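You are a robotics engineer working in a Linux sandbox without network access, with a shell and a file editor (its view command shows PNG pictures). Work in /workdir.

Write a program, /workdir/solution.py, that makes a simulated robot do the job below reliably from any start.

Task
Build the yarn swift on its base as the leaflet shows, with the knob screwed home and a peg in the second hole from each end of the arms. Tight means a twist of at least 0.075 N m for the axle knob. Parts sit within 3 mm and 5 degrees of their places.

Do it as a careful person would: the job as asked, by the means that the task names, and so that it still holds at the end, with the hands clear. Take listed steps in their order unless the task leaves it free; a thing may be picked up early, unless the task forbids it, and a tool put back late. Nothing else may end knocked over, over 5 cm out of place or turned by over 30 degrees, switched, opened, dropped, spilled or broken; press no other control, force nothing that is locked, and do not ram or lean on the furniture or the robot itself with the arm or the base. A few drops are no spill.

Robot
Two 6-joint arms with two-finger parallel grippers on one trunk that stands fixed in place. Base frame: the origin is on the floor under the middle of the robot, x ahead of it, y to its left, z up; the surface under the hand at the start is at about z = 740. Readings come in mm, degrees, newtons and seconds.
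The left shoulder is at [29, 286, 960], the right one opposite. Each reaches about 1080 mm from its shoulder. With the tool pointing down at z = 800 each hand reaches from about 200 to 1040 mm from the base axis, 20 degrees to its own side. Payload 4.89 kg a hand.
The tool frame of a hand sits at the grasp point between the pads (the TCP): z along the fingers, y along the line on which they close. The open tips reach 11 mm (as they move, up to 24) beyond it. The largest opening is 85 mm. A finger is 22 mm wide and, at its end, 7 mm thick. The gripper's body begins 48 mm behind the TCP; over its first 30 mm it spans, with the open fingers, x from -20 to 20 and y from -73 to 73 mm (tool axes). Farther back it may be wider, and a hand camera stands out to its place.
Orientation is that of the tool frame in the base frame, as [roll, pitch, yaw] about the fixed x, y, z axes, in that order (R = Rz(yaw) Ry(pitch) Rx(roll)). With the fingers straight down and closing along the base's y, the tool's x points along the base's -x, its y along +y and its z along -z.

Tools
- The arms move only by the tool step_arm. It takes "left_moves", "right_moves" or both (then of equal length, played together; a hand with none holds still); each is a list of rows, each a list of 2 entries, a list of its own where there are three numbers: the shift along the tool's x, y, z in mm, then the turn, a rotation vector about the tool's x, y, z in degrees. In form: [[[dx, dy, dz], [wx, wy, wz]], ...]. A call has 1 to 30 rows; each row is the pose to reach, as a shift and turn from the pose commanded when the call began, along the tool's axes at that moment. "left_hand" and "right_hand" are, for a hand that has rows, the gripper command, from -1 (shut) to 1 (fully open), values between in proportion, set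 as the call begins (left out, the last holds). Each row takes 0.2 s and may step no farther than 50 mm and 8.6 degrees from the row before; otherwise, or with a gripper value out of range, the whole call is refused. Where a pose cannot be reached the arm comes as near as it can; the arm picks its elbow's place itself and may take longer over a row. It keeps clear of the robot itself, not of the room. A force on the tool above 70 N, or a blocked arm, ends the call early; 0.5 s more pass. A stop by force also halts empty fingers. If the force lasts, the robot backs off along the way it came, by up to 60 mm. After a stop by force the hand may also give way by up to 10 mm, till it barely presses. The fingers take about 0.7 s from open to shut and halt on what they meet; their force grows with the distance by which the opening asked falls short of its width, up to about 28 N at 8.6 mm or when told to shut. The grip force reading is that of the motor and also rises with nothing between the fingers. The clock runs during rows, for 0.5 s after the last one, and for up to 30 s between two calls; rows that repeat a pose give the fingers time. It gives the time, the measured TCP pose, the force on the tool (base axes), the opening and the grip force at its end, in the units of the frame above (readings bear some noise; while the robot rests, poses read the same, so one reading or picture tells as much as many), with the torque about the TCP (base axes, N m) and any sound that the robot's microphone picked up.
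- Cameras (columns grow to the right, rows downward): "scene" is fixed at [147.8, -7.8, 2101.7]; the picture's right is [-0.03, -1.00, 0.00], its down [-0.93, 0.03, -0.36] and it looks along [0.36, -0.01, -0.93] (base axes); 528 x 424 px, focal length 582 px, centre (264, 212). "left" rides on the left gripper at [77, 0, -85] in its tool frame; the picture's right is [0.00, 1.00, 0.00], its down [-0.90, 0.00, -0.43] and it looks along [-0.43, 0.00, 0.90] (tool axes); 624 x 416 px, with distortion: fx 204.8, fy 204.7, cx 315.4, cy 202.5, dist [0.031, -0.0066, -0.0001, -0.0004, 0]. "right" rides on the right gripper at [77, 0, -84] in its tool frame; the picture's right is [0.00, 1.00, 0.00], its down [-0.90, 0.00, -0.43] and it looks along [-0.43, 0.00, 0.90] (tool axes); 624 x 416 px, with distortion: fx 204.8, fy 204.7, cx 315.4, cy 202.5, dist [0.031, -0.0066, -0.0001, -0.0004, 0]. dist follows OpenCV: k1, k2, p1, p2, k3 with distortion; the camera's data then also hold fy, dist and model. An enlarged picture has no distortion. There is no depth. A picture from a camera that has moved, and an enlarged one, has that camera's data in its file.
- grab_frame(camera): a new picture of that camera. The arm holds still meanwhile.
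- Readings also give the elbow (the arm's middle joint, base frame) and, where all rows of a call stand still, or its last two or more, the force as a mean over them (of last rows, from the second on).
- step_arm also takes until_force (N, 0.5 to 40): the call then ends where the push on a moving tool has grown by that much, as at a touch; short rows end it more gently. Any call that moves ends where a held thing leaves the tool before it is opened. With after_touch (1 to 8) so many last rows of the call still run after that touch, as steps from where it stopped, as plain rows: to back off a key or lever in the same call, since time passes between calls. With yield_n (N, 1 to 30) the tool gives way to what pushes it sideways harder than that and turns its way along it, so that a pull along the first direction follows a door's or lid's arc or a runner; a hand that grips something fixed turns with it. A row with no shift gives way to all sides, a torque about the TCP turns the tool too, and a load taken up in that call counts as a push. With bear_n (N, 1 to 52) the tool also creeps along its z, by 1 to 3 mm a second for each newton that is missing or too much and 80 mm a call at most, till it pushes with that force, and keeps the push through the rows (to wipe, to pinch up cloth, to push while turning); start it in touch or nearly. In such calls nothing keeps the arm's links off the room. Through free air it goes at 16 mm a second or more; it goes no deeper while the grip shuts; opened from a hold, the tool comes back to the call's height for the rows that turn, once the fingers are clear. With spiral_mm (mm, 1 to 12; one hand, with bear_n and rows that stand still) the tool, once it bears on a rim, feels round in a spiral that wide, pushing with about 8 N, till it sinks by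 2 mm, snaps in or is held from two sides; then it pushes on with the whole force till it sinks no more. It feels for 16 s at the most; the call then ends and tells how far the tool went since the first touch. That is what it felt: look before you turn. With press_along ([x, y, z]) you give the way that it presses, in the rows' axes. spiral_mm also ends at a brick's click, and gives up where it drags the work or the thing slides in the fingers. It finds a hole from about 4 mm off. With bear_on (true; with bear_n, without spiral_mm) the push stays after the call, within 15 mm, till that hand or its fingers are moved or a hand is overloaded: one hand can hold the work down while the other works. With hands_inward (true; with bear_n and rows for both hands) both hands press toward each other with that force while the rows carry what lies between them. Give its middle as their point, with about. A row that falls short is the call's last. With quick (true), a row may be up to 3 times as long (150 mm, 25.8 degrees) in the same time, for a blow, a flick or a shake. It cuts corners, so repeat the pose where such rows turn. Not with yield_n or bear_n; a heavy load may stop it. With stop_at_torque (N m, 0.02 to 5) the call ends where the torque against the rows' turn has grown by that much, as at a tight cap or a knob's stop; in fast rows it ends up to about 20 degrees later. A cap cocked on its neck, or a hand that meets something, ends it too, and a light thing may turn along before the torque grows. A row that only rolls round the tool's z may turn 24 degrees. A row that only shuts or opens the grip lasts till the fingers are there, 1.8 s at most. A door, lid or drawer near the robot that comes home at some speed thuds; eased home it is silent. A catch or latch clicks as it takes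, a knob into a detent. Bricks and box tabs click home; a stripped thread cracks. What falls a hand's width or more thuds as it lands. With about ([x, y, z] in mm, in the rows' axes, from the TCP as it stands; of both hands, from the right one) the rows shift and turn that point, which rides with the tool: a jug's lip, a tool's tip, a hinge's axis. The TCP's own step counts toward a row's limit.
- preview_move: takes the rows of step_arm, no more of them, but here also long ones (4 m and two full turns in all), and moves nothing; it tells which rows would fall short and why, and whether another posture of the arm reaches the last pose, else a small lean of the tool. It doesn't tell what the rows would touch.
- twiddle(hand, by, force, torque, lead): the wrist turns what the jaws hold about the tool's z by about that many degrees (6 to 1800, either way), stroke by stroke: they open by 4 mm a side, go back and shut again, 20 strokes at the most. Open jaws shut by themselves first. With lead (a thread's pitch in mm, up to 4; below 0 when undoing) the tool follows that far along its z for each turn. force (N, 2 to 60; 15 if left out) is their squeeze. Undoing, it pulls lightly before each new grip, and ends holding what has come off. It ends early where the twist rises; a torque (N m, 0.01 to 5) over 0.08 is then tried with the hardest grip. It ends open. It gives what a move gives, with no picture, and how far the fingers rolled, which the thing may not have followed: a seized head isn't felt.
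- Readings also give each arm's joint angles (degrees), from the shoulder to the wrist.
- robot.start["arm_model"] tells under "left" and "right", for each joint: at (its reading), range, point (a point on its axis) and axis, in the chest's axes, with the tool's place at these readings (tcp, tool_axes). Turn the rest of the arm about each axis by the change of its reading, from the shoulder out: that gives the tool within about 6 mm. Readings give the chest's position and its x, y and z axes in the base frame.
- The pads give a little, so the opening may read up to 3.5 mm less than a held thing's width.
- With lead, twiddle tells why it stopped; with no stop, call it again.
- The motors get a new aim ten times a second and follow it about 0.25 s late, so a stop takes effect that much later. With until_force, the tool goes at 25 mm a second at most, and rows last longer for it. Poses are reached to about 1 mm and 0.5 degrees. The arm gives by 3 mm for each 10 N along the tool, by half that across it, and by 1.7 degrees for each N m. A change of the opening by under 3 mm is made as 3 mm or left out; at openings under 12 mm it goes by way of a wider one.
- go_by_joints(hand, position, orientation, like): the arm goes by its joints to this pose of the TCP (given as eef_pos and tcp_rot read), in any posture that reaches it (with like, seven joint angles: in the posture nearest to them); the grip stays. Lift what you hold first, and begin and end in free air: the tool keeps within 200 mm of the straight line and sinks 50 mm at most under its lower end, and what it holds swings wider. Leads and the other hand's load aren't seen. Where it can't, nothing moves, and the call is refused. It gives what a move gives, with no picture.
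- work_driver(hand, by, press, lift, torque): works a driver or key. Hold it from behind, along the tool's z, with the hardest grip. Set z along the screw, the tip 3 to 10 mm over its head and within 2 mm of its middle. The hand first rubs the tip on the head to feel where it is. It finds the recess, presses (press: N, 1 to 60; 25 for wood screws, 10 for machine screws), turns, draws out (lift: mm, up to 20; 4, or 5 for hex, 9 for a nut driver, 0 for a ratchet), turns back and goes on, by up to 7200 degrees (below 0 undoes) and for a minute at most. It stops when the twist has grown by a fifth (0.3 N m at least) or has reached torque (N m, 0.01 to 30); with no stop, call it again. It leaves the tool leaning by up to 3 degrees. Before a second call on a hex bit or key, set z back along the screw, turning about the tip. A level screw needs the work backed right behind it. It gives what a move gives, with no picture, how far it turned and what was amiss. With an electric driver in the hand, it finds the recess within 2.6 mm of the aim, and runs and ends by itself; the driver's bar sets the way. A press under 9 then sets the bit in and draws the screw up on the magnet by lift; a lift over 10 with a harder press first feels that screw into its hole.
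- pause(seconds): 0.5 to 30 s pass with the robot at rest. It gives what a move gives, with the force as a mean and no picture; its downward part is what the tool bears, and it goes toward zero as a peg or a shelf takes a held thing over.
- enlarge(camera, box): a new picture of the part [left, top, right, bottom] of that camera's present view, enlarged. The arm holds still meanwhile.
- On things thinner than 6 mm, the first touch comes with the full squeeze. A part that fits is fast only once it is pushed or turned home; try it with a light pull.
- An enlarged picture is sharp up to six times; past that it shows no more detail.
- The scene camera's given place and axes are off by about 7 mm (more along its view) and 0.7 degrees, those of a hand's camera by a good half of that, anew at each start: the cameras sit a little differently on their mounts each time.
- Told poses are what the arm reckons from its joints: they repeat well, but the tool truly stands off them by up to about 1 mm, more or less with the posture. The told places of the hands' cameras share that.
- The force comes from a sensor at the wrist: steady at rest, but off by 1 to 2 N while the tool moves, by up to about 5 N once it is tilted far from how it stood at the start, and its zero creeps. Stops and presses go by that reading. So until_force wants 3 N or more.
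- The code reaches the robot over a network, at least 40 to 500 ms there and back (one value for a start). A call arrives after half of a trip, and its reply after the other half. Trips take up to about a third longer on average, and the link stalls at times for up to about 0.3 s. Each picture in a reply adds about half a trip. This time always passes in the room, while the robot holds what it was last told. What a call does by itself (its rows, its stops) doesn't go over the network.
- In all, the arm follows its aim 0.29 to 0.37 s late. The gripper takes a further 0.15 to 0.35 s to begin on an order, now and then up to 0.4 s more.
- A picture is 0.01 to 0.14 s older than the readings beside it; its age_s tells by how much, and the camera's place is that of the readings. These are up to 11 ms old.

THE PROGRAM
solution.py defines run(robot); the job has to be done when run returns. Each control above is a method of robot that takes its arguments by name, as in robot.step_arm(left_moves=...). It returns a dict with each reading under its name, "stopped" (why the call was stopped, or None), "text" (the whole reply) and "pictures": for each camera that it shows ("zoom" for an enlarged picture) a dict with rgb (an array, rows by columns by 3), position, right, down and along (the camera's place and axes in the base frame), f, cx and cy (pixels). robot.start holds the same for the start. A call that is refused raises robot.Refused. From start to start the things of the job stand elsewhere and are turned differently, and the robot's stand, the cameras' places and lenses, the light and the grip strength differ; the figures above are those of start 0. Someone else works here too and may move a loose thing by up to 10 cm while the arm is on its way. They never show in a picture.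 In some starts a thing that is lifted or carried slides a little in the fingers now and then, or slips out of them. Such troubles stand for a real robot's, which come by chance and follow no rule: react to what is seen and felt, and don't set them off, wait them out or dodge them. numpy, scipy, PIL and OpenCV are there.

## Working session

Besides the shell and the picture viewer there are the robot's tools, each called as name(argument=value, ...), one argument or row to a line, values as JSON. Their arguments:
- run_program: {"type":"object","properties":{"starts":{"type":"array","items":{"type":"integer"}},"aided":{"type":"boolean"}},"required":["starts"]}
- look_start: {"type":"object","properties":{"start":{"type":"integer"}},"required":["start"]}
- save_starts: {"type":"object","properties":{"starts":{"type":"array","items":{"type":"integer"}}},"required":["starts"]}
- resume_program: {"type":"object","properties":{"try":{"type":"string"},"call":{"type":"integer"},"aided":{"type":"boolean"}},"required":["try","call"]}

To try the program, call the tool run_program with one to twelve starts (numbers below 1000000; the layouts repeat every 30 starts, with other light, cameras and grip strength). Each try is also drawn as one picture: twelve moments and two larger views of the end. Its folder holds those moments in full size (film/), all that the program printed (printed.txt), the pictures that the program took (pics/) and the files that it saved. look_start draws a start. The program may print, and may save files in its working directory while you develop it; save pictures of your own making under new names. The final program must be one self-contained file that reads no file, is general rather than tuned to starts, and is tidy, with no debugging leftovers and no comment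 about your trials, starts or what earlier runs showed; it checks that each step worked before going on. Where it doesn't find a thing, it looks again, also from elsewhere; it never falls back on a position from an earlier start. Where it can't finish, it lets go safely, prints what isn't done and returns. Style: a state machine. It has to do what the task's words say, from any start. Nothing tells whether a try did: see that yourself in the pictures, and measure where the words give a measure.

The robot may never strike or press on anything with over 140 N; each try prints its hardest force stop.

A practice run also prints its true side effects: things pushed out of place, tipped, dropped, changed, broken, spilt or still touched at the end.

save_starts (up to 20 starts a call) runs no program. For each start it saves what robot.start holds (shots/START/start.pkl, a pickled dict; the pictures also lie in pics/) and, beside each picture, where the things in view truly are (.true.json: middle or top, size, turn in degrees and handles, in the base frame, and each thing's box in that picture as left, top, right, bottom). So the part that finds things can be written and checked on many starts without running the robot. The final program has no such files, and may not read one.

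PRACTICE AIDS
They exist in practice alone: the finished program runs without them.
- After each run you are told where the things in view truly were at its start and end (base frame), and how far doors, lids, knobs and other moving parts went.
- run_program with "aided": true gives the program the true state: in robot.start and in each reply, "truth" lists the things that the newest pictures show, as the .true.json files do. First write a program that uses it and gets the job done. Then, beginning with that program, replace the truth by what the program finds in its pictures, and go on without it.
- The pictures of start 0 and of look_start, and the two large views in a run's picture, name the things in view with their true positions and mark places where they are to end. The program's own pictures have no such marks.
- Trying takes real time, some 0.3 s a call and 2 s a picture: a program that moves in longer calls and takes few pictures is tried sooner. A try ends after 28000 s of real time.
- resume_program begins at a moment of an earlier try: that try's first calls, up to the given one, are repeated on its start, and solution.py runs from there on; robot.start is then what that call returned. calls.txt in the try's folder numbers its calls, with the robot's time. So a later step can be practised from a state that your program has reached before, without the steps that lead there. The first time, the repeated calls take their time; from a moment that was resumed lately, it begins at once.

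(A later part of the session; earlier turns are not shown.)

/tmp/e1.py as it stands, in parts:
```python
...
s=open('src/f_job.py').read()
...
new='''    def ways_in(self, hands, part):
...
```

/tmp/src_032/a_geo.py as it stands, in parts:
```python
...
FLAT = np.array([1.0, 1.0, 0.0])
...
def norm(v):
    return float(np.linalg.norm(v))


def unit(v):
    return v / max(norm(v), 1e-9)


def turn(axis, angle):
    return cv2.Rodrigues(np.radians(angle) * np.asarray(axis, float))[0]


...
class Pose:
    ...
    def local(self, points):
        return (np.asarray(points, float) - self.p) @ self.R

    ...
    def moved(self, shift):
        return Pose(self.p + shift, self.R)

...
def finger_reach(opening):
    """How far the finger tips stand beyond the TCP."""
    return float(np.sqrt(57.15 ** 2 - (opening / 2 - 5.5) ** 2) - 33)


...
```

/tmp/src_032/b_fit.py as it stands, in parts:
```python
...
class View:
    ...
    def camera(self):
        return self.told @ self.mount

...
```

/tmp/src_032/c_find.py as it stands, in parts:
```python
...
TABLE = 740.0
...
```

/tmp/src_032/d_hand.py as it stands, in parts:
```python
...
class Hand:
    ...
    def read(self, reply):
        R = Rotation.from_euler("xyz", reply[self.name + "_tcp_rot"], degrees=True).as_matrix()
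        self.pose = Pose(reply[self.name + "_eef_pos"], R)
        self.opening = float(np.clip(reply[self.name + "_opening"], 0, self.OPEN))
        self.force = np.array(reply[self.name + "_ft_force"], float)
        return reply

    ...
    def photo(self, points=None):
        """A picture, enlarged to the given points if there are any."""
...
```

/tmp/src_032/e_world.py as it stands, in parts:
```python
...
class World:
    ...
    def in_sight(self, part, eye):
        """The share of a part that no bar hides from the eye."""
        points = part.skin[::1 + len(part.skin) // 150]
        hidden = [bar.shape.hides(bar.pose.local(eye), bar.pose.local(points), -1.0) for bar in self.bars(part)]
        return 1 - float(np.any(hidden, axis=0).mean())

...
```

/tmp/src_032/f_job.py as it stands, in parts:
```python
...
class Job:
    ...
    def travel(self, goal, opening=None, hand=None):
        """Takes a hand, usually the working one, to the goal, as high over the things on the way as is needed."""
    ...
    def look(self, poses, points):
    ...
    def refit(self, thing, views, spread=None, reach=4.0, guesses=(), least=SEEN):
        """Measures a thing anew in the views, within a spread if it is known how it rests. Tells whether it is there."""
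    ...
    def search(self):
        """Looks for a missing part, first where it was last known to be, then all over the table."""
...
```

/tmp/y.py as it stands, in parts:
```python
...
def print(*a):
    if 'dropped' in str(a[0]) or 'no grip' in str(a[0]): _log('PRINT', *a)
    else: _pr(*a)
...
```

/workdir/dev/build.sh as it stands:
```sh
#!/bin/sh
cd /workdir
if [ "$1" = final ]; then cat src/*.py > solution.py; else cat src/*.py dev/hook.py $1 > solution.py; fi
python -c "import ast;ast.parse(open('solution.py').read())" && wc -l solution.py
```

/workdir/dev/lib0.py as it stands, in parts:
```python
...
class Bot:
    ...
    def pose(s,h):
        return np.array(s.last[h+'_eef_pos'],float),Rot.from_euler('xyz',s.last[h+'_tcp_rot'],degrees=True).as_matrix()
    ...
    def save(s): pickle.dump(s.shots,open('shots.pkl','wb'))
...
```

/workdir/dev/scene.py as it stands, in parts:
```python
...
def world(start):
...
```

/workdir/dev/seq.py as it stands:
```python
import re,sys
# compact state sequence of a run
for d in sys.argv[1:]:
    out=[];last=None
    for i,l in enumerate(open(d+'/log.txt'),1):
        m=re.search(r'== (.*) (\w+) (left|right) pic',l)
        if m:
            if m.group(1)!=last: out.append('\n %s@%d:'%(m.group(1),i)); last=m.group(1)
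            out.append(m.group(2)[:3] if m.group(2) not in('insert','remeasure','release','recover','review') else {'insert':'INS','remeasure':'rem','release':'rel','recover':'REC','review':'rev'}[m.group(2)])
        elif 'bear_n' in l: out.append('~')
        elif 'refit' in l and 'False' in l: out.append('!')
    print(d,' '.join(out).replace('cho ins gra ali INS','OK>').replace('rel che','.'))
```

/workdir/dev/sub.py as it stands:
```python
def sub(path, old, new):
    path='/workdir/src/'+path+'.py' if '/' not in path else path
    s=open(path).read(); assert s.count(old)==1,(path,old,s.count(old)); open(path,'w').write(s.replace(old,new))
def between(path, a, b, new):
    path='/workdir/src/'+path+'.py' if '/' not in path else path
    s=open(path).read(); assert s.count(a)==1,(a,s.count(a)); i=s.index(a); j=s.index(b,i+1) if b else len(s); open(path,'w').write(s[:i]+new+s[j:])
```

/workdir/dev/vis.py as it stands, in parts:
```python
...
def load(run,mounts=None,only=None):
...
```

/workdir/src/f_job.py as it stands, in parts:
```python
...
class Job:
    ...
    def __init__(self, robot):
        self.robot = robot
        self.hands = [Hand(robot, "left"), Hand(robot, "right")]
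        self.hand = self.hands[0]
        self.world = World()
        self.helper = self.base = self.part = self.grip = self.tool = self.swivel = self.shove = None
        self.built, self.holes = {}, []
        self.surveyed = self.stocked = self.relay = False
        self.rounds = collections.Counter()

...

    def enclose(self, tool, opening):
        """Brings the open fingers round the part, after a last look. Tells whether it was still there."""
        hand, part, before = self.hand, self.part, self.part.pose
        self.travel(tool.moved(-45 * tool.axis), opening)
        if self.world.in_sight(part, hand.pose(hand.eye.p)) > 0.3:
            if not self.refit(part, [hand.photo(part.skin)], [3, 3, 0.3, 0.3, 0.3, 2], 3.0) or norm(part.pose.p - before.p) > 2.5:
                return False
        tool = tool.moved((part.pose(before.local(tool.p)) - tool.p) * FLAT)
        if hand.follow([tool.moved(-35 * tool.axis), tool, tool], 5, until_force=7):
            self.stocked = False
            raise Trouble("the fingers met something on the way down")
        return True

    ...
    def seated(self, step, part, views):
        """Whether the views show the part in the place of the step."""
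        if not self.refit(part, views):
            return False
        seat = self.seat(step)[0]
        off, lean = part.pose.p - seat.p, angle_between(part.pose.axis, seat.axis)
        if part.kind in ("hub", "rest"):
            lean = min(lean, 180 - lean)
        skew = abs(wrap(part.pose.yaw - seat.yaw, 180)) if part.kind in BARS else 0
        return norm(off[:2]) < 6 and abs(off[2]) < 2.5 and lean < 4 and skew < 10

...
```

```bash
cd /workdir; cat > /tmp/st.py <<'E'
import re,glob,numpy as np,collections
np.set_printoptions(precision=1,suppress=True,linewidth=200)
num=lambda s:[float(x) for x in re.findall(r'-?\d+\.?\d*(?:e-?\d+)?',s)]
tabs=[];chk=collections.defaultdict(list);last=collections.defaultdict(list);rej=collections.Counter()
for f in sorted(glob.glob('runs/02[4-9]_*/log.txt')+glob.glob('runs/03*/log.txt')):
    L=open(f).read().split('\n'); t=[]; st=None
    for i,l in enumerate(L):
        m=re.search(r'== (.*) (\w+) (left|right) pic',l)
        if m: step,st,hand=m.groups(); first=True
        m=re.search(r'calibrate True \[.*?\] \[(.*?)\]',l)
        if m: t.append(num(m.group(1))[2]-752)
        m=re.search(r'refit (\w+) (True|False) s([\d.]+).* d \[(.*?)\] ?(T\[(.*?)\])?',l)
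        if m:
            d=num(m.group(4)); T=num(m.group(6)) if m.group(6) else [np.nan]*3
            if st=='check' and m.group(2)=='True' and len(t)>1: chk[m.group(1)].append((d[2],T[2],hand=='left',t[0],t[1],np.hypot(d[0],d[1]),f[5:-8]))
            if st in('grasp','turn_arms','reach_knob'): last[m.group(1)].append((np.linalg.norm(d),m.group(2)=='True',float(m.group(3)),f[5:-8]))
    if len(t)>1: tabs.append(t[:2])
tabs=np.array(tabs);print(len(tabs),'felt L,R mean',tabs.mean(0),'sd',tabs.std(0).round(2),'min',tabs.min(0),'max',tabs.max(0),'diff',np.percentile(tabs[:,0]-tabs[:,1],[0,5,50,95,100]))
for k,v in chk.items():
    for h in (0,1):
        a=np.array([x[:6] for x in v if x[2]==h and '283' not in x[6]],float)
        if len(a):
            own=a[:,0]+a[:,4]-(a[:,3] if h else a[:,4]); mean=a[:,0]+a[:,4]-(a[:,3]+a[:,4])/2
            g=np.abs(a[:,0])<5
            print(k,'RL'[h],len(a),'dz pct',np.percentile(a[g,0],[0,2,50,98,100]),'sd now/own/mean',a[g,0].std().round(2),own[g].std().round(2),mean[g].std().round(2),'xy max',a[g,5].max().round(1),'big',a[~g,0])
    print('   >2.2:',[(x[0],x[1],x[6]) for x in v if 2.2<abs(x[0])<5 and '283' not in x[6]])
for k,v in last.items():
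    a=np.array([x[0] for x in v if x[1] and '283' not in x[3]]);print(k,len(v),np.percentile(a,[50,90,98,100]),'>2.5',collections.Counter(x[3] for x in v if x[1] and x[0]>2.5),'false',collections.Counter(x[3] for x in v if not x[1]))
E
python /tmp/st.py; grep -m6 until_force runs/035_start283/log.txt | cut -c1-200; grep -c . runs/035_start292/log.txt; python dev/seq.py runs/035_start292 | head -8; grep -E "calibrate" runs/035_start292/log.txt | cut -c1-250;  grep -E "refit" runs/035_start292/log.txt | sed -E 's/\[0\.[0-9, .]+\] \[/[/' | cut -c1-190 | head -18
```

```text
75 felt L,R mean [-0.1 -0.1] sd [0.3 0.4] min [-0.6 -1.5] max [1.1 0.9] diff [-1.  -0.8 -0.   0.8  1.3]
foot L 74 dz pct [-1.  -0.8  0.   1.3  1.6] sd now/own/mean 0.54 0.29 0.36 xy max 1.3 big []
   >2.2: []
hub R 62 dz pct [-0.2 -0.1  0.5  1.2  1.2] sd now/own/mean 0.31 0.31 0.39 xy max 1.3 big []
hub L 10 dz pct [-0.5 -0.5  0.2  1.5  1.6] sd now/own/mean 0.73 0.23 0.46 xy max 1.2 big []
   >2.2: []
arm R 2 dz pct [0.4 0.4 0.9 1.3 1.4] sd now/own/mean 0.48 0.48 0.45 xy max 1.0 big []
arm L 139 dz pct [-1.1 -0.8  0.4  1.7  2. ] sd now/own/mean 0.66 0.45 0.5 xy max 3.8 big []
   >2.2: []
knob R 57 dz pct [0.1 0.3 0.8 1.4 1.4] sd now/own/mean 0.31 0.31 0.4 xy max 3.8 big []
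knob L 7 dz pct [0.2 0.2 0.7 2.  2.1] sd now/own/mean 0.6 0.3 0.37 xy max 1.7 big []
   >2.2: []
peg R 235 dz pct [-0.2  0.   0.8  1.6  1.9] sd now/own/mean 0.35 0.35 0.45 xy max 4.7 big []
peg L 12 dz pct [-0.   0.   0.9  1.8  1.9] sd now/own/mean 0.54 0.31 0.34 xy max 2.6 big []
   >2.2: []
rest R 214 dz pct [-0.2  0.   0.6  1.3  1.6] sd now/own/mean 0.3 0.3 0.38 xy max 4.1 big []
rest L 6 dz pct [-0.   0.   0.7  1.5  1.6] sd now/own/mean 0.52 0.32 0.37 xy max 2.1 big []
   >2.2: []
foot 88 [0.4 0.7 1.  1.2] >2.5 Counter() false Counter({'026_start99': 1})
hub 114 [0.4 0.7 1.  1.3] >2.5 Counter() false Counter({'026_start95': 1, '028_start153': 1, '029_start184': 1, '030_start213': 1})
arm 195 [0.4 0.7 1.7 2.4] >2.5 Counter({'035_start283': 1}) false Counter({'029_start195': 1})
knob 139 [0.3 0.7 2.3 5.3] >2.5 Counter({'026_start90': 3}) false Counter({'028_start150': 1, '028_start152': 1, '028_start154': 1, '029_start195': 1, '030_start229': 1, '032_start253': 1})
peg 334 [0.3 0.7 1.4 3.4] >2.5 Counter({'030_start217': 2, '029_start184': 1}) false Counter()
rest 320 [0.6 1.1 1.7 2.3] >2.5 Counter({'035_start283': 31}) false Counter({'024_start60': 1, '024_start76': 1, '028_start151': 1, '030_start217': 1, '032_start243': 1})
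[17 31s]   . step_arm {'until_force': 4} [802.8, 180.2, 787.4] F [-0.6, 0.7, 0.4] T [-0.1, -0.07, 0.01] op 0.0 stopped in row 19 (left hand): the force on the tool changed 
[37 69s]   . step_arm {'until_force': 4} [800.4, 20.4, 786.4] F [-0.7, 0.5, 1.0] T [-0.08, -0.12, 0.0] op 0.0 stopped in row 21 (right hand): the force on the tool change 
[54 125s]   . step_arm {'until_force': 7} [822.7, 330.1, 777.7] F [-0.1, 0.0, -0.1] T [0.0, -0.01, 0.01] op 63.6  
[68 150s]   . step_arm {'until_force': 5} [845.2, 99.5, 767.8] F [0.6, 1.1, -0.5] T [-0.17, 0.06, 0.01] op 44.7 stopped in row 26 (left hand): the force on the tool changed 
[82 178s]   . step_arm {'until_force': 7} [664.9, -233.4, 782.7] F [-0.3, 0.3, -0.1] T [-0.04, -0.03, 0.02] op 66.3  
[94 199s]   . step_arm {'until_force': 5} [802.7, 100.0, 798.7] F [0.1, 0.4, 1.0] T [-0.05, 0.01, 0.01] op 48.0 stopped in row 20 (left hand): the force on the tool changed 
270
runs/035_start292 
 cross foot@1: sur tak OK> ~ . 
 hub@28: OK> . 
 lower arm@45: OK> . 
 upper arm@62: OK> . 
 knob@80: OK> scr ~ . 
 peg 1@103: rem OK> . 
 peg 2@129: OK> . 
[18 37s]   calibrate True [0.66, 0.65] [600.99 -49.63 751.91] y90.0 ax[-0.  -0.1] [ 0.19 -0.15  5.39] [ 0.39 -0.46  0.23] cast [-0.07  0.  ]
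[38 81s]   calibrate True [0.63, 0.62] [602.74 -50.45 752.21] y89.9 ax[-0.  -0.1] [-0.04 -1.12  0.91] [-0.2   0.14  0.36] cast [-0.04  0.07]
[51 131s]   refit foot True s0.69 n412 [580.57 250.49 760.72] y1.9 ax[ 0.2 -0.1] d [0.2  0.22 0.13] T[-1.4  0.5  0.7] y2.0 t0
[53 134s]   refit foot True s0.70 n104  [580.58 250.48 760.39] y2.1 ax[ 0.2 -0.1] d [ 0.01 -0.01 -0.33] T[-1.4  0.5  0.4] y2.0 t0
[62 151s]   refit base True s0.68 n290  [601.01 -49.63 752.06] y90.0 ax[0.1 0. ] d [-1.72  0.82 -0.15] T[-1.   0.4  0.1] y-90.0 t0
[75 180s]   refit foot True s0.62 n336 [600.41 -49.88 752.5 ] y-179.9 ax[ 0.1 -0.1] d [-0.72 -0.27  0.29] T[-0.6  0.1  0.5] y0.0 t0
[80 193s]   refit hub True s0.76 n430 [ 453.63 -327.7   766.49] y-1.5 ax[-0.  -0.1] d [ 0.27 -0.32  0.04] T[ 0.6 -0.7  1.5] y63.0 t0
[82 198s]   refit hub True s0.79 n218  [ 453.48 -327.76  766.07] y-1.5 ax[ 0.  -0.1] d [-0.16 -0.07 -0.42] T[ 0.5 -0.8  1.1] y63.0 t0
[91 216s]   refit base True s0.63 n598  [602.46 -50.94 752.18] y90.2 ax[-0.1 -0.1] d [ 1.45 -1.31  0.11] T[ 0.5 -0.9  0.2] y-90.0 t0
[104 240s]   refit hub True s0.74 n410 [602.23 -50.82 782.07] y90.1 ax[-0.1  0. ] d [-0.12  0.22  0.35] T[ 0.2 -0.8  1.1] y95.0 t0
[109 252s]   refit arm True s0.66 n1079 [618.4  318.94 758.67] y1.9 ax[0.1 0. ] d [0.05 0.1  0.38] T[-1.6  0.9  0.7] y2.0 t0
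[111 256s]   refit arm True s0.59 n294  [618.38 318.81 758.64] y1.9 ax[0.1 0.1] d [-0.02 -0.13 -0.03] T[-1.6  0.8  0.6] y2.0 t0
[120 274s]   refit base True s0.70 n287  [600.87 -49.97 752.28] y90.2 ax[ 0. -0.] d [-1.59  0.98  0.1 ] T[-1.1  0.   0.3] y-90.0 t0
[131 293s]   refit arm True s0.68 n879 [600.15 -50.47 809.6 ] y135.1 ax[ 0.1 -0. ] d [-0.75 -0.47  0.38] T[-0.8  0.5  0.6] y-45.0 t0
[135 301s]   refit arm True s0.66 n688 [615.95 381.83 758.87] y2.0 ax[0.  0.1]v d [-0.2   0.16  0.39] T[-1.   0.8  0.9] y2.0 t180
[137 304s]   refit arm True s0.59 n244  [616.16 382.04 758.81] y1.9 ax[-0.1  0.1]v d [ 0.2   0.21 -0.06] T[-0.8  1.   0.8] y2.0 t180
[146 323s]   refit base True s0.66 n252  [600.48 -50.04 752.13] y90.2 ax[ 0. -0.] d [-0.4  -0.07 -0.15] T[-1.5 -0.   0.1] y-90.0 t0
[146 323s]   refit arm True s0.68 n673  [600.11 -50.46 809.54] y135.1 ax[0.  0.2] d [-0.39 -0.38  0.47] T[-0.9  0.5  0.5] y-45.0 t0
[157 342s]   refit arm True s0.67 n770 [600.4  -50.33 809.76] y-134.9 ax[ 0. -0.]v d [-0.08 -0.27  0.54] T[-1.6 -0.3  0.8] y45.0 t180
[162 354s]   refit knob True s0.81 n202 [ 455.74 -432.79  758.22] y1.8 ax[-0. -0.] d [ 0.5  -0.34  0.01] T[ 0.7 -0.8  0.2] y1.0 t0
```

```bash
cd /workdir; head -346 runs/034_start292/calls.txt | awk '{c=substr($4,1,1); if(c=="p"||c=="t") printf " [%s %d:%d] ", c,$1,$2; else printf "%s", c} END{print ""}'; echo; head -190 runs/035_start292/calls.txt | awk '{c=substr($4,1,1); if(c=="p"||c=="t") printf " [%s %d:%d] ", c,$1,$2; else printf "%s", c} END{print ""}'; ls runs/034_start292/film
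```

```text
ssgsesesesesess [p 16:30] sssesessesesesesess [p 36:74] sssesessesesesesesesesesesesesesesesess [p 76:207] ssssesesesesesesesesesesesesesess [p 110:331] ssssesesesesesesesesesesesesesess [p 144:454] ssssesesesesesesesesesesesesesess [p 178:579] ssssesesesesesesesesesesesesesesess [p 214:701] sesesesesssss [p 228:729] ssesessesesess [p 243:763] sesesesesssss [p 257:791] ssesessesesess [p 272:821] sesesesesssss [p 286:847] ssesesesesess [p 300:873] sesesesesssss [p 314:899] ssesessesesess [p 329:931] sesesesesssss [p 343:957] ss [t 346:1033] 

ssgsesesesesess [p 16:29] sssesessesesesesess [p 36:74] sssesessesesesesess [p 56:141] sesesesesssss [p 70:172] ssesessesesess [p 85:206] sesesesesssss [p 99:233] ssesessesesess [p 114:263] sesesesesss [p 126:285] ssesesesesess [p 140:312] sesesesesss [p 152:334] ssesessesesess [p 167:365] sesesesessss [p 180:390] ss [t 183:467]  [t 184:534]  [t 185:570] sss [p 189:580] s
00_0s.png
01_27s.png
02_72s.png
03_96s.png
04_179s.png
05_302s.png
06_425s.png
07_673s.png
08_832s.png
09_1100s.png
10_1510s.png
11_1630s.png
```

```bash
cd /workdir; sed -n 37,112p runs/034_start292/calls.txt | awk '{printf "%s:%d:%s ", $1,$2,substr($4,1,1)} END{print ""}'; grep -n "pause" src/*.py; python - <<'E'
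from PIL import Image, ImageDraw
import glob,os,json
fs=[f for f in sorted(glob.glob('runs/034_start292/pics/*.png')) if 38<int(os.path.basename(f)[:3])<112]
print(len(fs))
M=Image.new('RGB',(1600,1000))
for i,f in enumerate(fs[:30]):
    im=Image.open(f).convert('RGB'); im.thumbnail((266,200)); j=json.load(open(f[:-3]+'json'))
    ImageDraw.Draw(im).text((2,2),os.path.basename(f)[:3]+' '+str([int(x) for x in j['position']]),fill=(255,255,0)); M.paste(im,((i%6)*266,(i//6)*200))
M.save('/tmp/a.png')
E
```

```text
37:79:s 38:81:s 39:84:s 40:85:e 41:87:s 42:87:e 43:90:s 44:93:s 45:93:e 46:96:s 47:96:e 48:128:s 49:129:e 50:131:s 51:132:e 52:135:s 53:135:e 54:137:s 55:138:e 56:140:s 57:140:e 58:143:s 59:143:e 60:146:s 61:146:e 62:178:s 63:178:e 64:181:s 65:181:e 66:184:s 67:184:e 68:187:s 69:187:e 70:191:s 71:192:e 72:194:s 73:194:e 74:204:s 75:205:s 76:207:p 77:210:s 78:214:s 79:217:s 80:219:s 81:220:e 82:222:s 83:223:e 84:254:s 85:255:e 86:257:s 87:258:e 88:260:s 89:261:e 90:263:s 91:264:e 92:266:s 93:267:e 94:269:s 95:270:e 96:301:s 97:302:e 98:304:s 99:305:e 100:308:s 101:308:e 102:311:s 103:311:e 104:316:s 105:316:e 106:319:s 107:319:e 108:328:s 109:330:s 110:331:p 111:334:s 112:338:s 
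src/d_hand.py:130:            self.read(self.robot.pause(seconds=0.5))
src/f_job.py:741:        hand.read(self.robot.pause(seconds=1.5))
24
```

View /tmp/a.png

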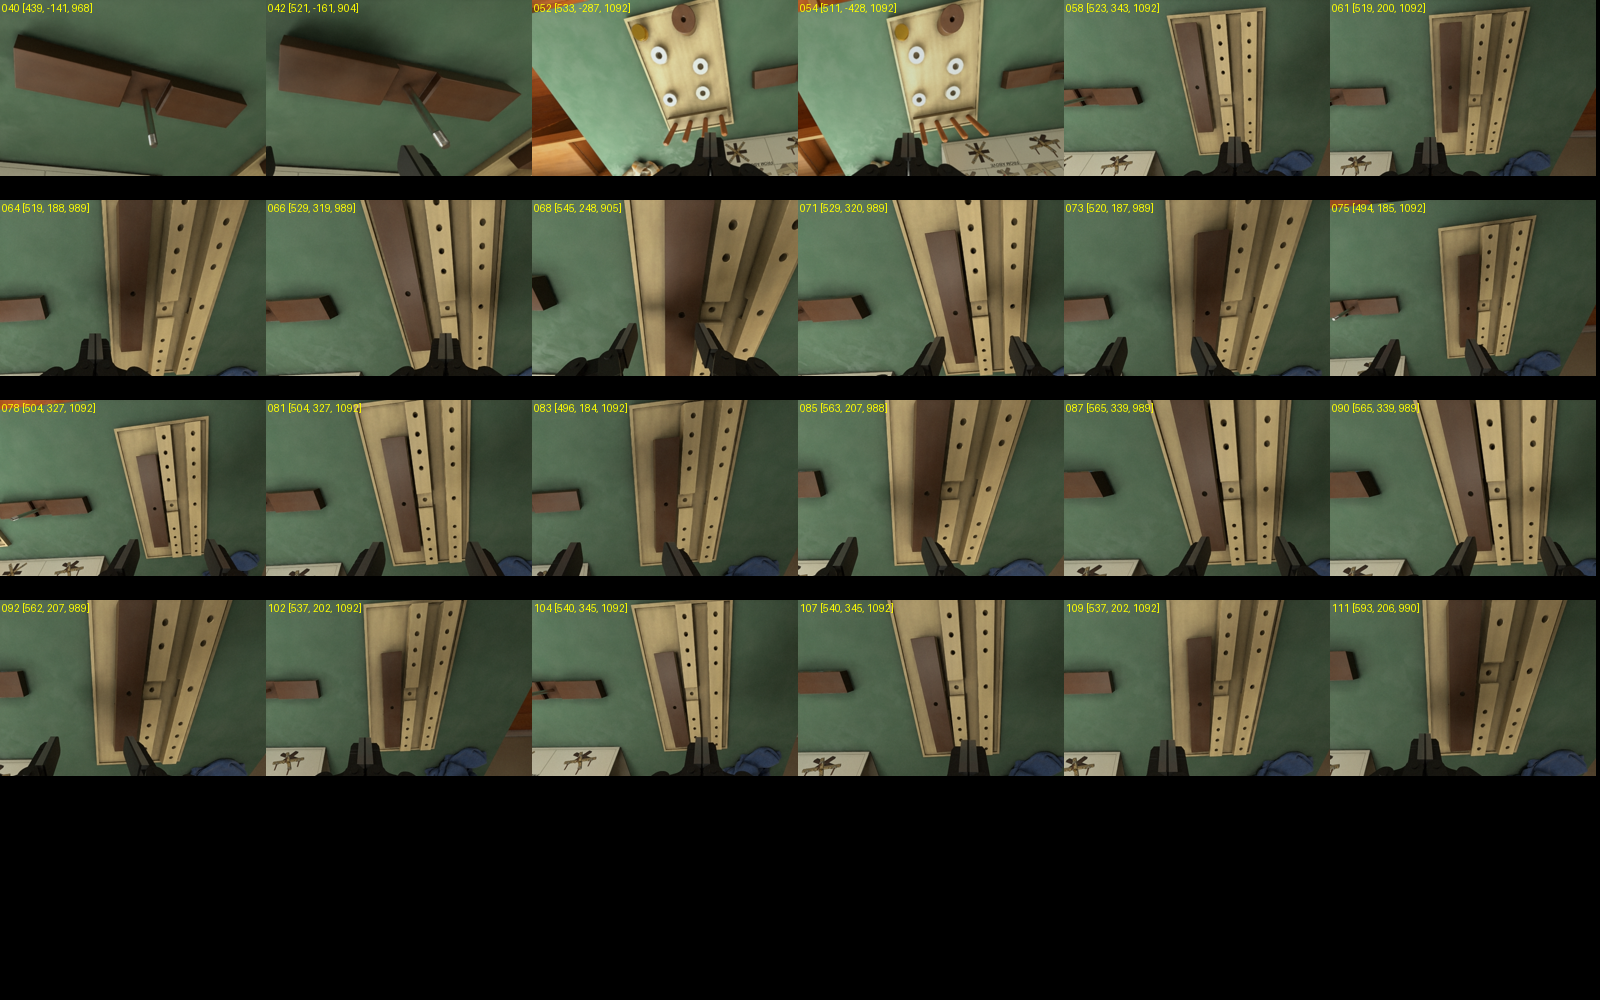

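```bash
cd /workdir; cat src/c_find.py
```

```text
# ---------------------------------------------------------------- finding things

TABLE = 740.0
# Hues, as log ratios of red to green and of green to blue, and how widely they scatter.
COLOURS = {"base": (0.29, 0.22, 0.12), "foot": (0.31, 0.24, 0.12), "hub": (0.31, 0.24, 0.12), "arm": (0.18, 0.34, 0.11),
           "knob": (0.29, 1.05, 0.28), "peg": (0.52, 0.58, 0.14), "rest": (0.02, 0.05, 0.09),
           "arm tray": (0.14, 0.3, 0.12), "fittings tray": (0.14, 0.3, 0.12), "leaflet": (0.06, 0.08, 0.12)}

UPRIGHT, OVERTURNED, ON_SIDE, LYING, LEANING = np.eye(3), turn(X, 180), turn(X, 90), turn(Y, 90), turn(Y, -60)
# The ways a thing can lie, each with the turn after which it looks the same again (0: any turn).
USUAL_LIES = {"base": [(UPRIGHT, 180)], "foot": [(UPRIGHT, 180)], "hub": [(UPRIGHT, 0)], "knob": [(UPRIGHT, 0)],
              "arm": [(UPRIGHT, 180), (OVERTURNED, 180)], "peg": [], "rest": [(UPRIGHT, 0)],
              "arm tray": [(UPRIGHT, 180)], "fittings tray": [(UPRIGHT, 360)]}
ROLLED = [(turn(X, angle), 360) for angle in (45, 90, 135)]
FALLEN_LIES = {"foot": [(OVERTURNED, 180), *ROLLED], "hub": [(LYING, 180)], "arm": ROLLED,
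               "knob": [(OVERTURNED, 0), (turn(Y, 50), 360), (LYING, 360)], "peg": [(LYING, 360)], "rest": [(LYING, 180)]}
ASKEW = [turn(heading(angle), tilt) for tilt in (10, 20, 30) for angle in range(0, 360, 600 // tilt)]


def likeness(rgb, kind, cast):
    """How much each colour is like that of the kind, from 0 to 1; the brighter channels may be clipped."""
    red, green, blue = np.moveaxis(np.log(rgb + 10), -1, 0)
    warm, yellow = (float(part) for part in COLOURS[kind][:2] + cast)
    white = float(np.log(265))
    level = np.minimum(blue, white + 0.35 - warm - yellow)
    due_green, due_red = np.minimum(level + yellow, white), np.minimum(level + yellow + warm, white)
    miss = (red - green - due_red + due_green) ** 2 + (green - blue - due_green + level) ** 2
    return np.exp(-0.5 * miss / COLOURS[kind][2] ** 2)


def surface_colours(view, kind, pose, others=()):
    """The colours that a view shows where a supposed thing is."""
    skin = SHAPES[kind].skin
    points = pose(skin[::1 + len(skin) // 300] * 0.93)
    pixels = view.project(points[view.shows(points, others)])
    return view.sample(view.rgb, pixels[None])[0] if len(pixels) else np.zeros((0, 3))


def colour_match(views, kind, pose, others):
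    """The share of a supposed thing's visible surface that has its colour."""
    matches = [likeness(surface_colours(view, kind, pose, others), kind, view.cast) for view in views]
    return float(np.concatenate([[0], *matches]).mean())


def colour_cast(views, kind, pose):
    """How far the hue that the views give to a known thing is off its true one."""
    levels = np.log(np.concatenate([surface_colours(view, kind, pose) for view in views]) + 10)
    return np.median(-np.diff(levels), axis=0) - COLOURS[kind][:2]


class Template:
    """What a thing shows from straight above: edge points with their normals, and points of its face."""

    def __init__(self, shape, lie):
        eye = lie.T @ (3000 * Z)
        points, tangents = shape.outline(eye)
        seen = ~shape.hides(eye, points + 2.5 * unit(eye), -0.3)
        points, tangents = points[seen] @ lie.T, tangents[seen] @ lie.T
        level = np.abs(tangents[:, 2]) < 0.9
        pick = np.random.default_rng(0).permutation(np.flatnonzero(level))[:90]
        self.points, self.normals = points[pick] * FLAT, np.degrees(np.arctan2(tangents[pick, 0], -tangents[pick, 1]))
        self.height = float(np.median(points[pick, 2]))
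        self.depth = -float((shape.skin @ lie.T)[:, 2].min())
        self.radius = float(np.linalg.norm(self.points, axis=1).max())
        spots = np.random.default_rng(0).uniform(self.points.min(axis=0), self.points.max(axis=0), (200, 3)) - 200 * Z
        self.face = spots[shape.hides(eye, spots * [0.93, 0.93, 1] @ lie, -2.5)][:24] * FLAT * 0.9


class Plan:
    """A picture redrawn as the view from straight above of the level plane at a height."""

    PITCH, CELLS, BINS = 2.5, 400, 8

    @classmethod
    def corner_for(cls, view, height):
        sight = view.ray(view.centre)
        middle = view.camera.p + sight * min((height - view.camera.p[2]) / min(sight[2], -0.1), 450)
        return middle * FLAT - FLAT * cls.PITCH * cls.CELLS / 2 + height * Z

    @classmethod
    def redraw(cls, view, corner, fineness):
        lens = np.array([[view.f, 0, view.centre[0]], [0, view.f, view.centre[1]], [0, 0, 1]])
        pitch = cls.PITCH / fineness
        warp = lens @ view.camera.R.T @ np.column_stack([pitch * X, pitch * Y, corner - view.camera.p])
        return cv2.warpPerspective(view.rgb, warp, (fineness * cls.CELLS,) * 2, flags=cv2.INTER_LINEAR | cv2.WARP_INVERSE_MAP)

    @classmethod
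    def peaks(cls, scores, corner, least, count):
        """The highest peaks of a map of scores, as (point, cell)."""
        cells = zip(*np.nonzero((scores == cv2.dilate(scores, np.ones((11, 11)))) & (scores > least)))
        return [(corner + cls.PITCH * np.array([column, row, 0]), (row, column))
                for row, column in sorted(cells, key=lambda cell: -scores[cell])[:count]]

    @classmethod
    def gather(cls, layers, points):
        """For every cell: the mean of the layers at the given offsets from it."""
        n = cls.CELLS
        total = np.zeros((n, n), np.float32)
        for layer, (x, y) in zip(layers, np.rint(points[:, :2] / cls.PITCH).astype(int)):
            total[max(-y, 0):n - max(y, 0), max(-x, 0):n - max(x, 0)] += layer[max(y, 0):n + min(y, 0), max(x, 0):n + min(x, 0)]
        return total / len(points)

    def __init__(self, view, height, kind):
        self.corner = self.corner_for(view, height)
        rgb = self.redraw(view, self.corner, 2)
        tone = cv2.GaussianBlur(np.log(rgb + 40), (0, 0), 0.7)
        dx, dy = cv2.Sobel(tone, -1, 1, 0) / 8, cv2.Sobel(tone, -1, 0, 1) / 8
        xx, xy, yy = (np.einsum("ijk,ijk->ij", a, b) for a, b in ((dx, dx), (dx, dy), (dy, dy)))
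        energy = xx + yy + 1e-9
        strength = energy / (energy + 0.03 ** 2)
        self.edges = []
        for k in range(self.BINS):
            c, s = map(float, heading(180 * k / self.BINS)[:2])
            share = (c * c * xx + 2 * c * s * xy + s * s * yy) / energy
            self.edges.append(np.ascontiguousarray(cv2.dilate(strength * (share * share) ** 2, np.ones((3, 3)))[::2, ::2]))
        self.colour = likeness(rgb[::2, ::2], kind, view.cast)

    def matches(self, template, period, count):
        """The best places for the template, as (point, yaw)."""
        best, yaws = np.zeros((2, self.CELLS, self.CELLS), np.float32)
        for yaw in np.arange(0, max(period, 1), min(np.degrees(5 / template.radius), 12)):
            R = turn(Z, yaw).T
            bins = np.rint((template.normals + yaw) * self.BINS / 180).astype(int) % self.BINS
            score = self.gather([self.edges[k] for k in bins], template.points @ R)
            score *= 0.3 + 0.7 * self.gather(itertools.repeat(self.colour), template.face @ R)
            yaws[score > best] = yaw
            best = np.maximum(best, score)
        return [(point, yaws[cell]) for point, cell in self.peaks(best, self.corner, 0.22, count)]


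def guesses(view, kind, lies, floor, count):
    """Poses in which a thing of the kind may lie in the view, on a floor of about that height."""
    for lie, period in lies:
        template = Template(SHAPES[kind], lie)
        plan = Plan(view, floor + template.depth + template.height, kind)
        for point, yaw in plan.matches(template, period, count):
            yield Pose(point - template.height * Z, turn(Z, yaw) @ lie)


def standing_pegs(views, lies, floor, count):
    """Poses in which pegs may stand in holes at that height: lines that have their colour all the way up."""
    corner, heights = Plan.corner_for(views[0], floor + 39), np.linspace(-36, 52, 9)
    layers = [np.mean([likeness(Plan.redraw(view, corner + z * Z, 1), "peg", view.cast) for view in views], axis=0) for z in heights]
    layers = [cv2.GaussianBlur(layer, (0, 0), 1.5) - cv2.blur(layer, (21, 21)) for layer in layers]
    votes = np.array([Plan.gather(layers, np.outer(heights, lie[:, 2] / lie[2, 2])) for lie in lies])
    for point, (row, column) in Plan.peaks(votes.max(axis=0), corner, 0.12, count):
        lie = lies[votes[:, row, column].argmax()]
        yield Pose(point + 60 * (1 - lie[2, 2]) * lie[:, 2], lie)
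```

```bash
cd /workdir; sed -n 1,45p src/d_hand.py; grep -n "world.table\|self.table" src/*.py | cut -c1-170; cat dev/sub.py; grep -n "class Pose" -A42 src/a_geo.py
```

```text
# ---------------------------------------------------------------- the hands

class Trouble(Exception):
    """A step did not go as planned."""


class NoWay(Trouble):
    """The hand cannot get where it is wanted, and has not set out."""


class Hand:
    """One arm with its gripper and camera. aim is the pose last commanded, pose the one measured."""

    ARM_SPAN, ARM_OFFSET, WRIST, TOOL, GIRTH = 817.0, 134.0, 100.0, 242.0, 70.0
    OPEN = 85.0

    def __init__(self, robot, name):
        start = robot.start
        self.robot, self.name, self.side = robot, name, 1 if name == "left" else -1
        chest = Pose(start["chest position"], np.transpose(start["chest axes"]))
        self.shoulder = chest(start["arm_model"][name]["point"][0])
        self.home = Pose([430, 520 * self.side, 1070], tool_down(0))
        self.mount, self.cast = Pose(), np.zeros(2)
        self.load = self.hold = None
        self.read(start)
        self.aim = self.pose
        picture = start["pictures"][name]
        self.eye = self.pose.inv() @ camera_pose(picture)
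        self.f, self.centre, self.size = picture["f"], np.array([picture["cx"], picture["cy"]]), np.array(picture["rgb"].shape[1::-1])

    def read(self, reply):
        R = Rotation.from_euler("xyz", reply[self.name + "_tcp_rot"], degrees=True).as_matrix()
        self.pose = Pose(reply[self.name + "_eef_pos"], R)
        self.opening = float(np.clip(reply[self.name + "_opening"], 0, self.OPEN))
        self.force = np.array(reply[self.name + "_ft_force"], float)
        return reply

    def wrist_joints(self, p, z):
        """For a tool at p pointing along z: the three joints of the wrist, from the hand to the forearm."""
        last = p - self.TOOL * z
        span = last - self.shoulder
        pan = bearing(span) + self.side * np.degrees(np.arcsin(self.ARM_OFFSET / max(norm(span[:2]), self.ARM_OFFSET)))
        across = heading(pan + 90)
src/e_world.py:137:        self.things, self.table, self.pushed_from = [], TABLE, []
src/e_world.py:148:        least = 4 * (points[:, 2].min() - girth - self.table)
src/e_world.py:259:        height = self.table - (part.shape.skin @ lie.T)[:, 2].min()
src/e_world.py:273:        poses = [pose for view in views for pose in guesses(view, kind, lies, self.table + floor, COUNTS[kind] + 2)]
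src/e_world.py:275:            poses += standing_pegs(views, [UPRIGHT], self.table + max(floor, RACK), 8)
src/e_world.py:276:            poses += standing_pegs(views, ASKEW, self.table + floor, 5) if floor >= RACK else []
src/e_world.py:295:                for guess in guesses(view, "leaflet", [(turn(Z, -35) @ LEANING, 70)], self.table - 3, 12)
src/e_world.py:310:        lowest = thing.skin[:, 2].min() - self.table
src/f_job.py:128:        place = place * FLAT + (self.world.table + 20) * Z
src/f_job.py:201:        base = Pose(self.base.pose(70 * Z) * FLAT + (self.world.table + 12) * Z, turn(Z, self.base.pose.yaw))
src/f_job.py:351:        self.world.table = hand.pose.p[2] - finger_reach(0) - 24
src/f_job.py:353:        felt = Pose(base.pose.p * FLAT + (self.world.table + 12) * Z, base.pose.R)
src/f_job.py:443:        neighbours = [other for other in self.neighbours(parts[0]) if other not in parts and other.pose.p[2] < self.world.table + 35]
src/f_job.py:571:        drop = (hand.pose @ hand.hold)(part.shape.skin)[:, 2].min() - self.world.table
src/f_job.py:754:        if hand.pose.p[2] < self.world.table + 200:
def sub(path, old, new):
    path='/workdir/src/'+path+'.py' if '/' not in path else path
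    s=open(path).read(); assert s.count(old)==1,(path,old,s.count(old)); open(path,'w').write(s.replace(old,new))
def between(path, a, b, new):
    path='/workdir/src/'+path+'.py' if '/' not in path else path
    s=open(path).read(); assert s.count(a)==1,(a,s.count(a)); i=s.index(a); j=s.index(b,i+1) if b else len(s); open(path,'w').write(s[:i]+new+s[j:])
68:class Pose:
69-    def __init__(self, p=(0, 0, 0), R=None):
70-        self.p = np.array(p, float)
71-        self.R = np.eye(3) if R is None else np.array(R, float)
72-
73-    def __matmul__(self, other):
74-        return Pose(self.p + self.R @ other.p, self.R @ other.R)
75-
76-    def __call__(self, points):
77-        return np.asarray(points, float) @ self.R.T + self.p
78-
79-    def local(self, points):
80-        return (np.asarray(points, float) - self.p) @ self.R
81-
82-    def inv(self):
83-        return Pose(-self.R.T @ self.p, self.R.T)
84-
85-    def moved(self, shift):
86-        return Pose(self.p + shift, self.R)
87-
88-    @property
89-    def axis(self):
90-        return self.R[:, 2]
91-
92-    @property
93-    def yaw(self):
94-        return bearing(self.R[:, 0])
95-
96-
97-class Shape:
98-    """A rigid thing as boxes and cylinders about its z axis, with sample points on its edges."""
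99-
100-    def __init__(self):
101-        self.boxes, self.cylinders, self.limbs = [], [], []
102-        self.edges = np.zeros((0, 4, 3))
103-        self.skin = np.zeros((0, 3))
104-
105-    def add_edges(self, points, tangents, face_a, face_b):
106-        block = np.stack(np.broadcast_arrays(points, tangents, face_a, face_b), axis=1)
107-        self.edges = np.concatenate([self.edges, block])
108-
109-    def line(self, a, b, face_a, face_b, pitch=5.0):
110-        a, b = np.array(a, float), np.array(b, float)
```

```bash
cd /workdir; python - <<'E'
exec(open('dev/sub.py').read())
sub('d_hand','''    """One arm with its gripper and camera. aim is the pose last commanded, pose the one measured."""''',
'''    """One arm with its gripper and camera. aim is the pose last commanded, pose the one measured.
    table is the height of the table as this arm reckons it."""''')
sub('d_hand','self.mount, self.cast = Pose(), np.zeros(2)','self.mount, self.cast, self.table = Pose(), np.zeros(2), TABLE')
sub('f_job','FLAT + (self.world.table + 12) * Z, turn(Z, self.base.pose.yaw))','FLAT + (self.hand.table + 12) * Z, turn(Z, self.base.pose.yaw))')
sub('f_job','        self.world.table = hand.pose.p[2] - finger_reach(0) - 24','        self.world.table = hand.table = hand.pose.p[2] - finger_reach(0) - 24')
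sub('f_job','felt = Pose(base.pose.p * FLAT + (self.world.table + 12) * Z','felt = Pose(base.pose.p * FLAT + (hand.table + 12) * Z')
sub('f_job','abs(off[2]) < 2.5 and','abs(off[2]) < 3.5 and')
sub('f_job','self.tool = self.swivel = self.shove = None','self.tool = self.swivel = self.shove = self.doubted = None')
between('f_job','    def enclose(self, tool, opening):','        tool = tool.moved((part.pose(before.local(tool.p))','''    def last_look(self):
        """Whether the part is still where it was measured; one view tells only a shift across the line of sight.
        A part that was doubted, and then measured at the same place again, is believed to be there."""
        hand, part, before = self.hand, self.part, self.part.pose
        eye, doubted, self.doubted = hand.pose(hand.eye.p), self.doubted, None
        if self.world.in_sight(part, eye) <= 0.3 or (doubted and norm(before.p - doubted.p) < 1.5):
            return True
        if self.refit(part, [hand.photo(part.skin)], [3, 3, 0.3, 0.3, 0.3, 2], 3.0):
            sight = unit(before.p - eye)
            part.pose = part.pose.moved((before.p - part.pose.p) @ sight * sight)
            if norm(part.pose.p - before.p) < 3:
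                return True
        self.doubted = before
        return False

    def enclose(self, tool, opening):
        """Brings the open fingers round the part, after a last look. Tells whether it was still there."""
        hand, part, before = self.hand, self.part, self.part.pose
        self.travel(tool.moved(-45 * tool.axis), opening)
        if not self.last_look():
            return False
''')
E
diff -r /tmp/src_032 src; dev/build.sh; (LIMIT=500 python dev/mock.py 13 1 > /tmp/m1.txt 2>&1 &) ; LIMIT=500 python dev/mock.py 3 2 > /tmp/m2.txt 2>&1; sleep 15; tail -4 /tmp/m1.txt /tmp/m2.txt | cut -c1-300; grep -c BUG /tmp/mock/log_13_1.txt /tmp/mock/log_3_2.txt
```

```text
diff -r /tmp/src_032/d_hand.py src/d_hand.py
14c14,15
<     """One arm with its gripper and camera. aim is the pose last commanded, pose the one measured."""
---
>     """One arm with its gripper and camera. aim is the pose last commanded, pose the one measured.
>     table is the height of the table as this arm reckons it."""
25c26
<         self.mount, self.cast = Pose(), np.zeros(2)
---
>         self.mount, self.cast, self.table = Pose(), np.zeros(2), TABLE
diff -r /tmp/src_032/f_job.py src/f_job.py
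25c25
<         self.helper = self.base = self.part = self.grip = self.tool = self.swivel = self.shove = None
---
>         self.helper = self.base = self.part = self.grip = self.tool = self.swivel = self.shove = self.doubted = None
201c201
<         base = Pose(self.base.pose(70 * Z) * FLAT + (self.world.table + 12) * Z, turn(Z, self.base.pose.yaw))
---
>         base = Pose(self.base.pose(70 * Z) * FLAT + (self.hand.table + 12) * Z, turn(Z, self.base.pose.yaw))
351c351
<         self.world.table = hand.pose.p[2] - finger_reach(0) - 24
---
>         self.world.table = hand.table = hand.pose.p[2] - finger_reach(0) - 24
353c353
<         felt = Pose(base.pose.p * FLAT + (self.world.table + 12) * Z, base.pose.R)
---
>         felt = Pose(base.pose.p * FLAT + (hand.table + 12) * Z, base.pose.R)
494a495,509
>     def last_look(self):
>         """Whether the part is still where it was measured; one view tells only a shift across the line of sight.
>         A part that was doubted, and then measured at the same place again, is believed to be there."""
>         hand, part, before = self.hand, self.part, self.part.pose
>         eye, doubted, self.doubted = hand.pose(hand.eye.p), self.doubted, None
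>         if self.world.in_sight(part, eye) <= 0.3 or (doubted and norm(before.p - doubted.p) < 1.5):
>             return True
>         if self.refit(part, [hand.photo(part.skin)], [3, 3, 0.3, 0.3, 0.3, 2], 3.0):
>             sight = unit(before.p - eye)
>             part.pose = part.pose.moved((before.p - part.pose.p) @ sight * sight)
>             if norm(part.pose.p - before.p) < 3:
>                 return True
>         self.doubted = before
>         return False
> 
499,501c514,515
<         if self.world.in_sight(part, hand.pose(hand.eye.p)) > 0.3:
<             if not self.refit(part, [hand.photo(part.skin)], [3, 3, 0.3, 0.3, 0.3, 2], 3.0) or norm(part.pose.p - before.p) > 2.5:
<                 return False
---
>         if not self.last_look():
>             return False
681c695
<         return norm(off[:2]) < 6 and abs(off[2]) < 2.5 and lean < 4 and skew < 10
---
>         return norm(off[:2]) < 6 and abs(off[2]) < 3.5 and lean < 4 and skew < 10
2032 solution.py
/tmp/mock/log_13_1.txt:0
/tmp/mock/log_3_2.txt:0
tail: option used in invalid context -- 4
```

```bash
cd /workdir; for f in /tmp/m1.txt /tmp/m2.txt; do tail -n 4 $f | cut -c1-300; done; grep -h -E "PRINT" /tmp/mock/log_13_1.txt /tmp/mock/log_3_2.txt; ls -la /tmp/mock/log_13_1.txt /tmp/mock/log_3_2.txt
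```

```text
The yarn swift is built.
13 1 cpu 93 collisions 0 unreachable 0 set_down 1 turn 1 hand_over 0 push 0
The yarn swift is built.
3 2 cpu 98 collisions 0 unreachable 0 set_down 0 turn 1 hand_over 0 push 0
[442 608s] PRINT The yarn swift is built.
[422 526s] PRINT The yarn swift is built.
-rw-r--r-- 1 agent agent 25328 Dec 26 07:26 /tmp/mock/log_13_1.txt
-rw-r--r-- 1 agent agent 24587 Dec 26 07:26 /tmp/mock/log_3_2.txt
```

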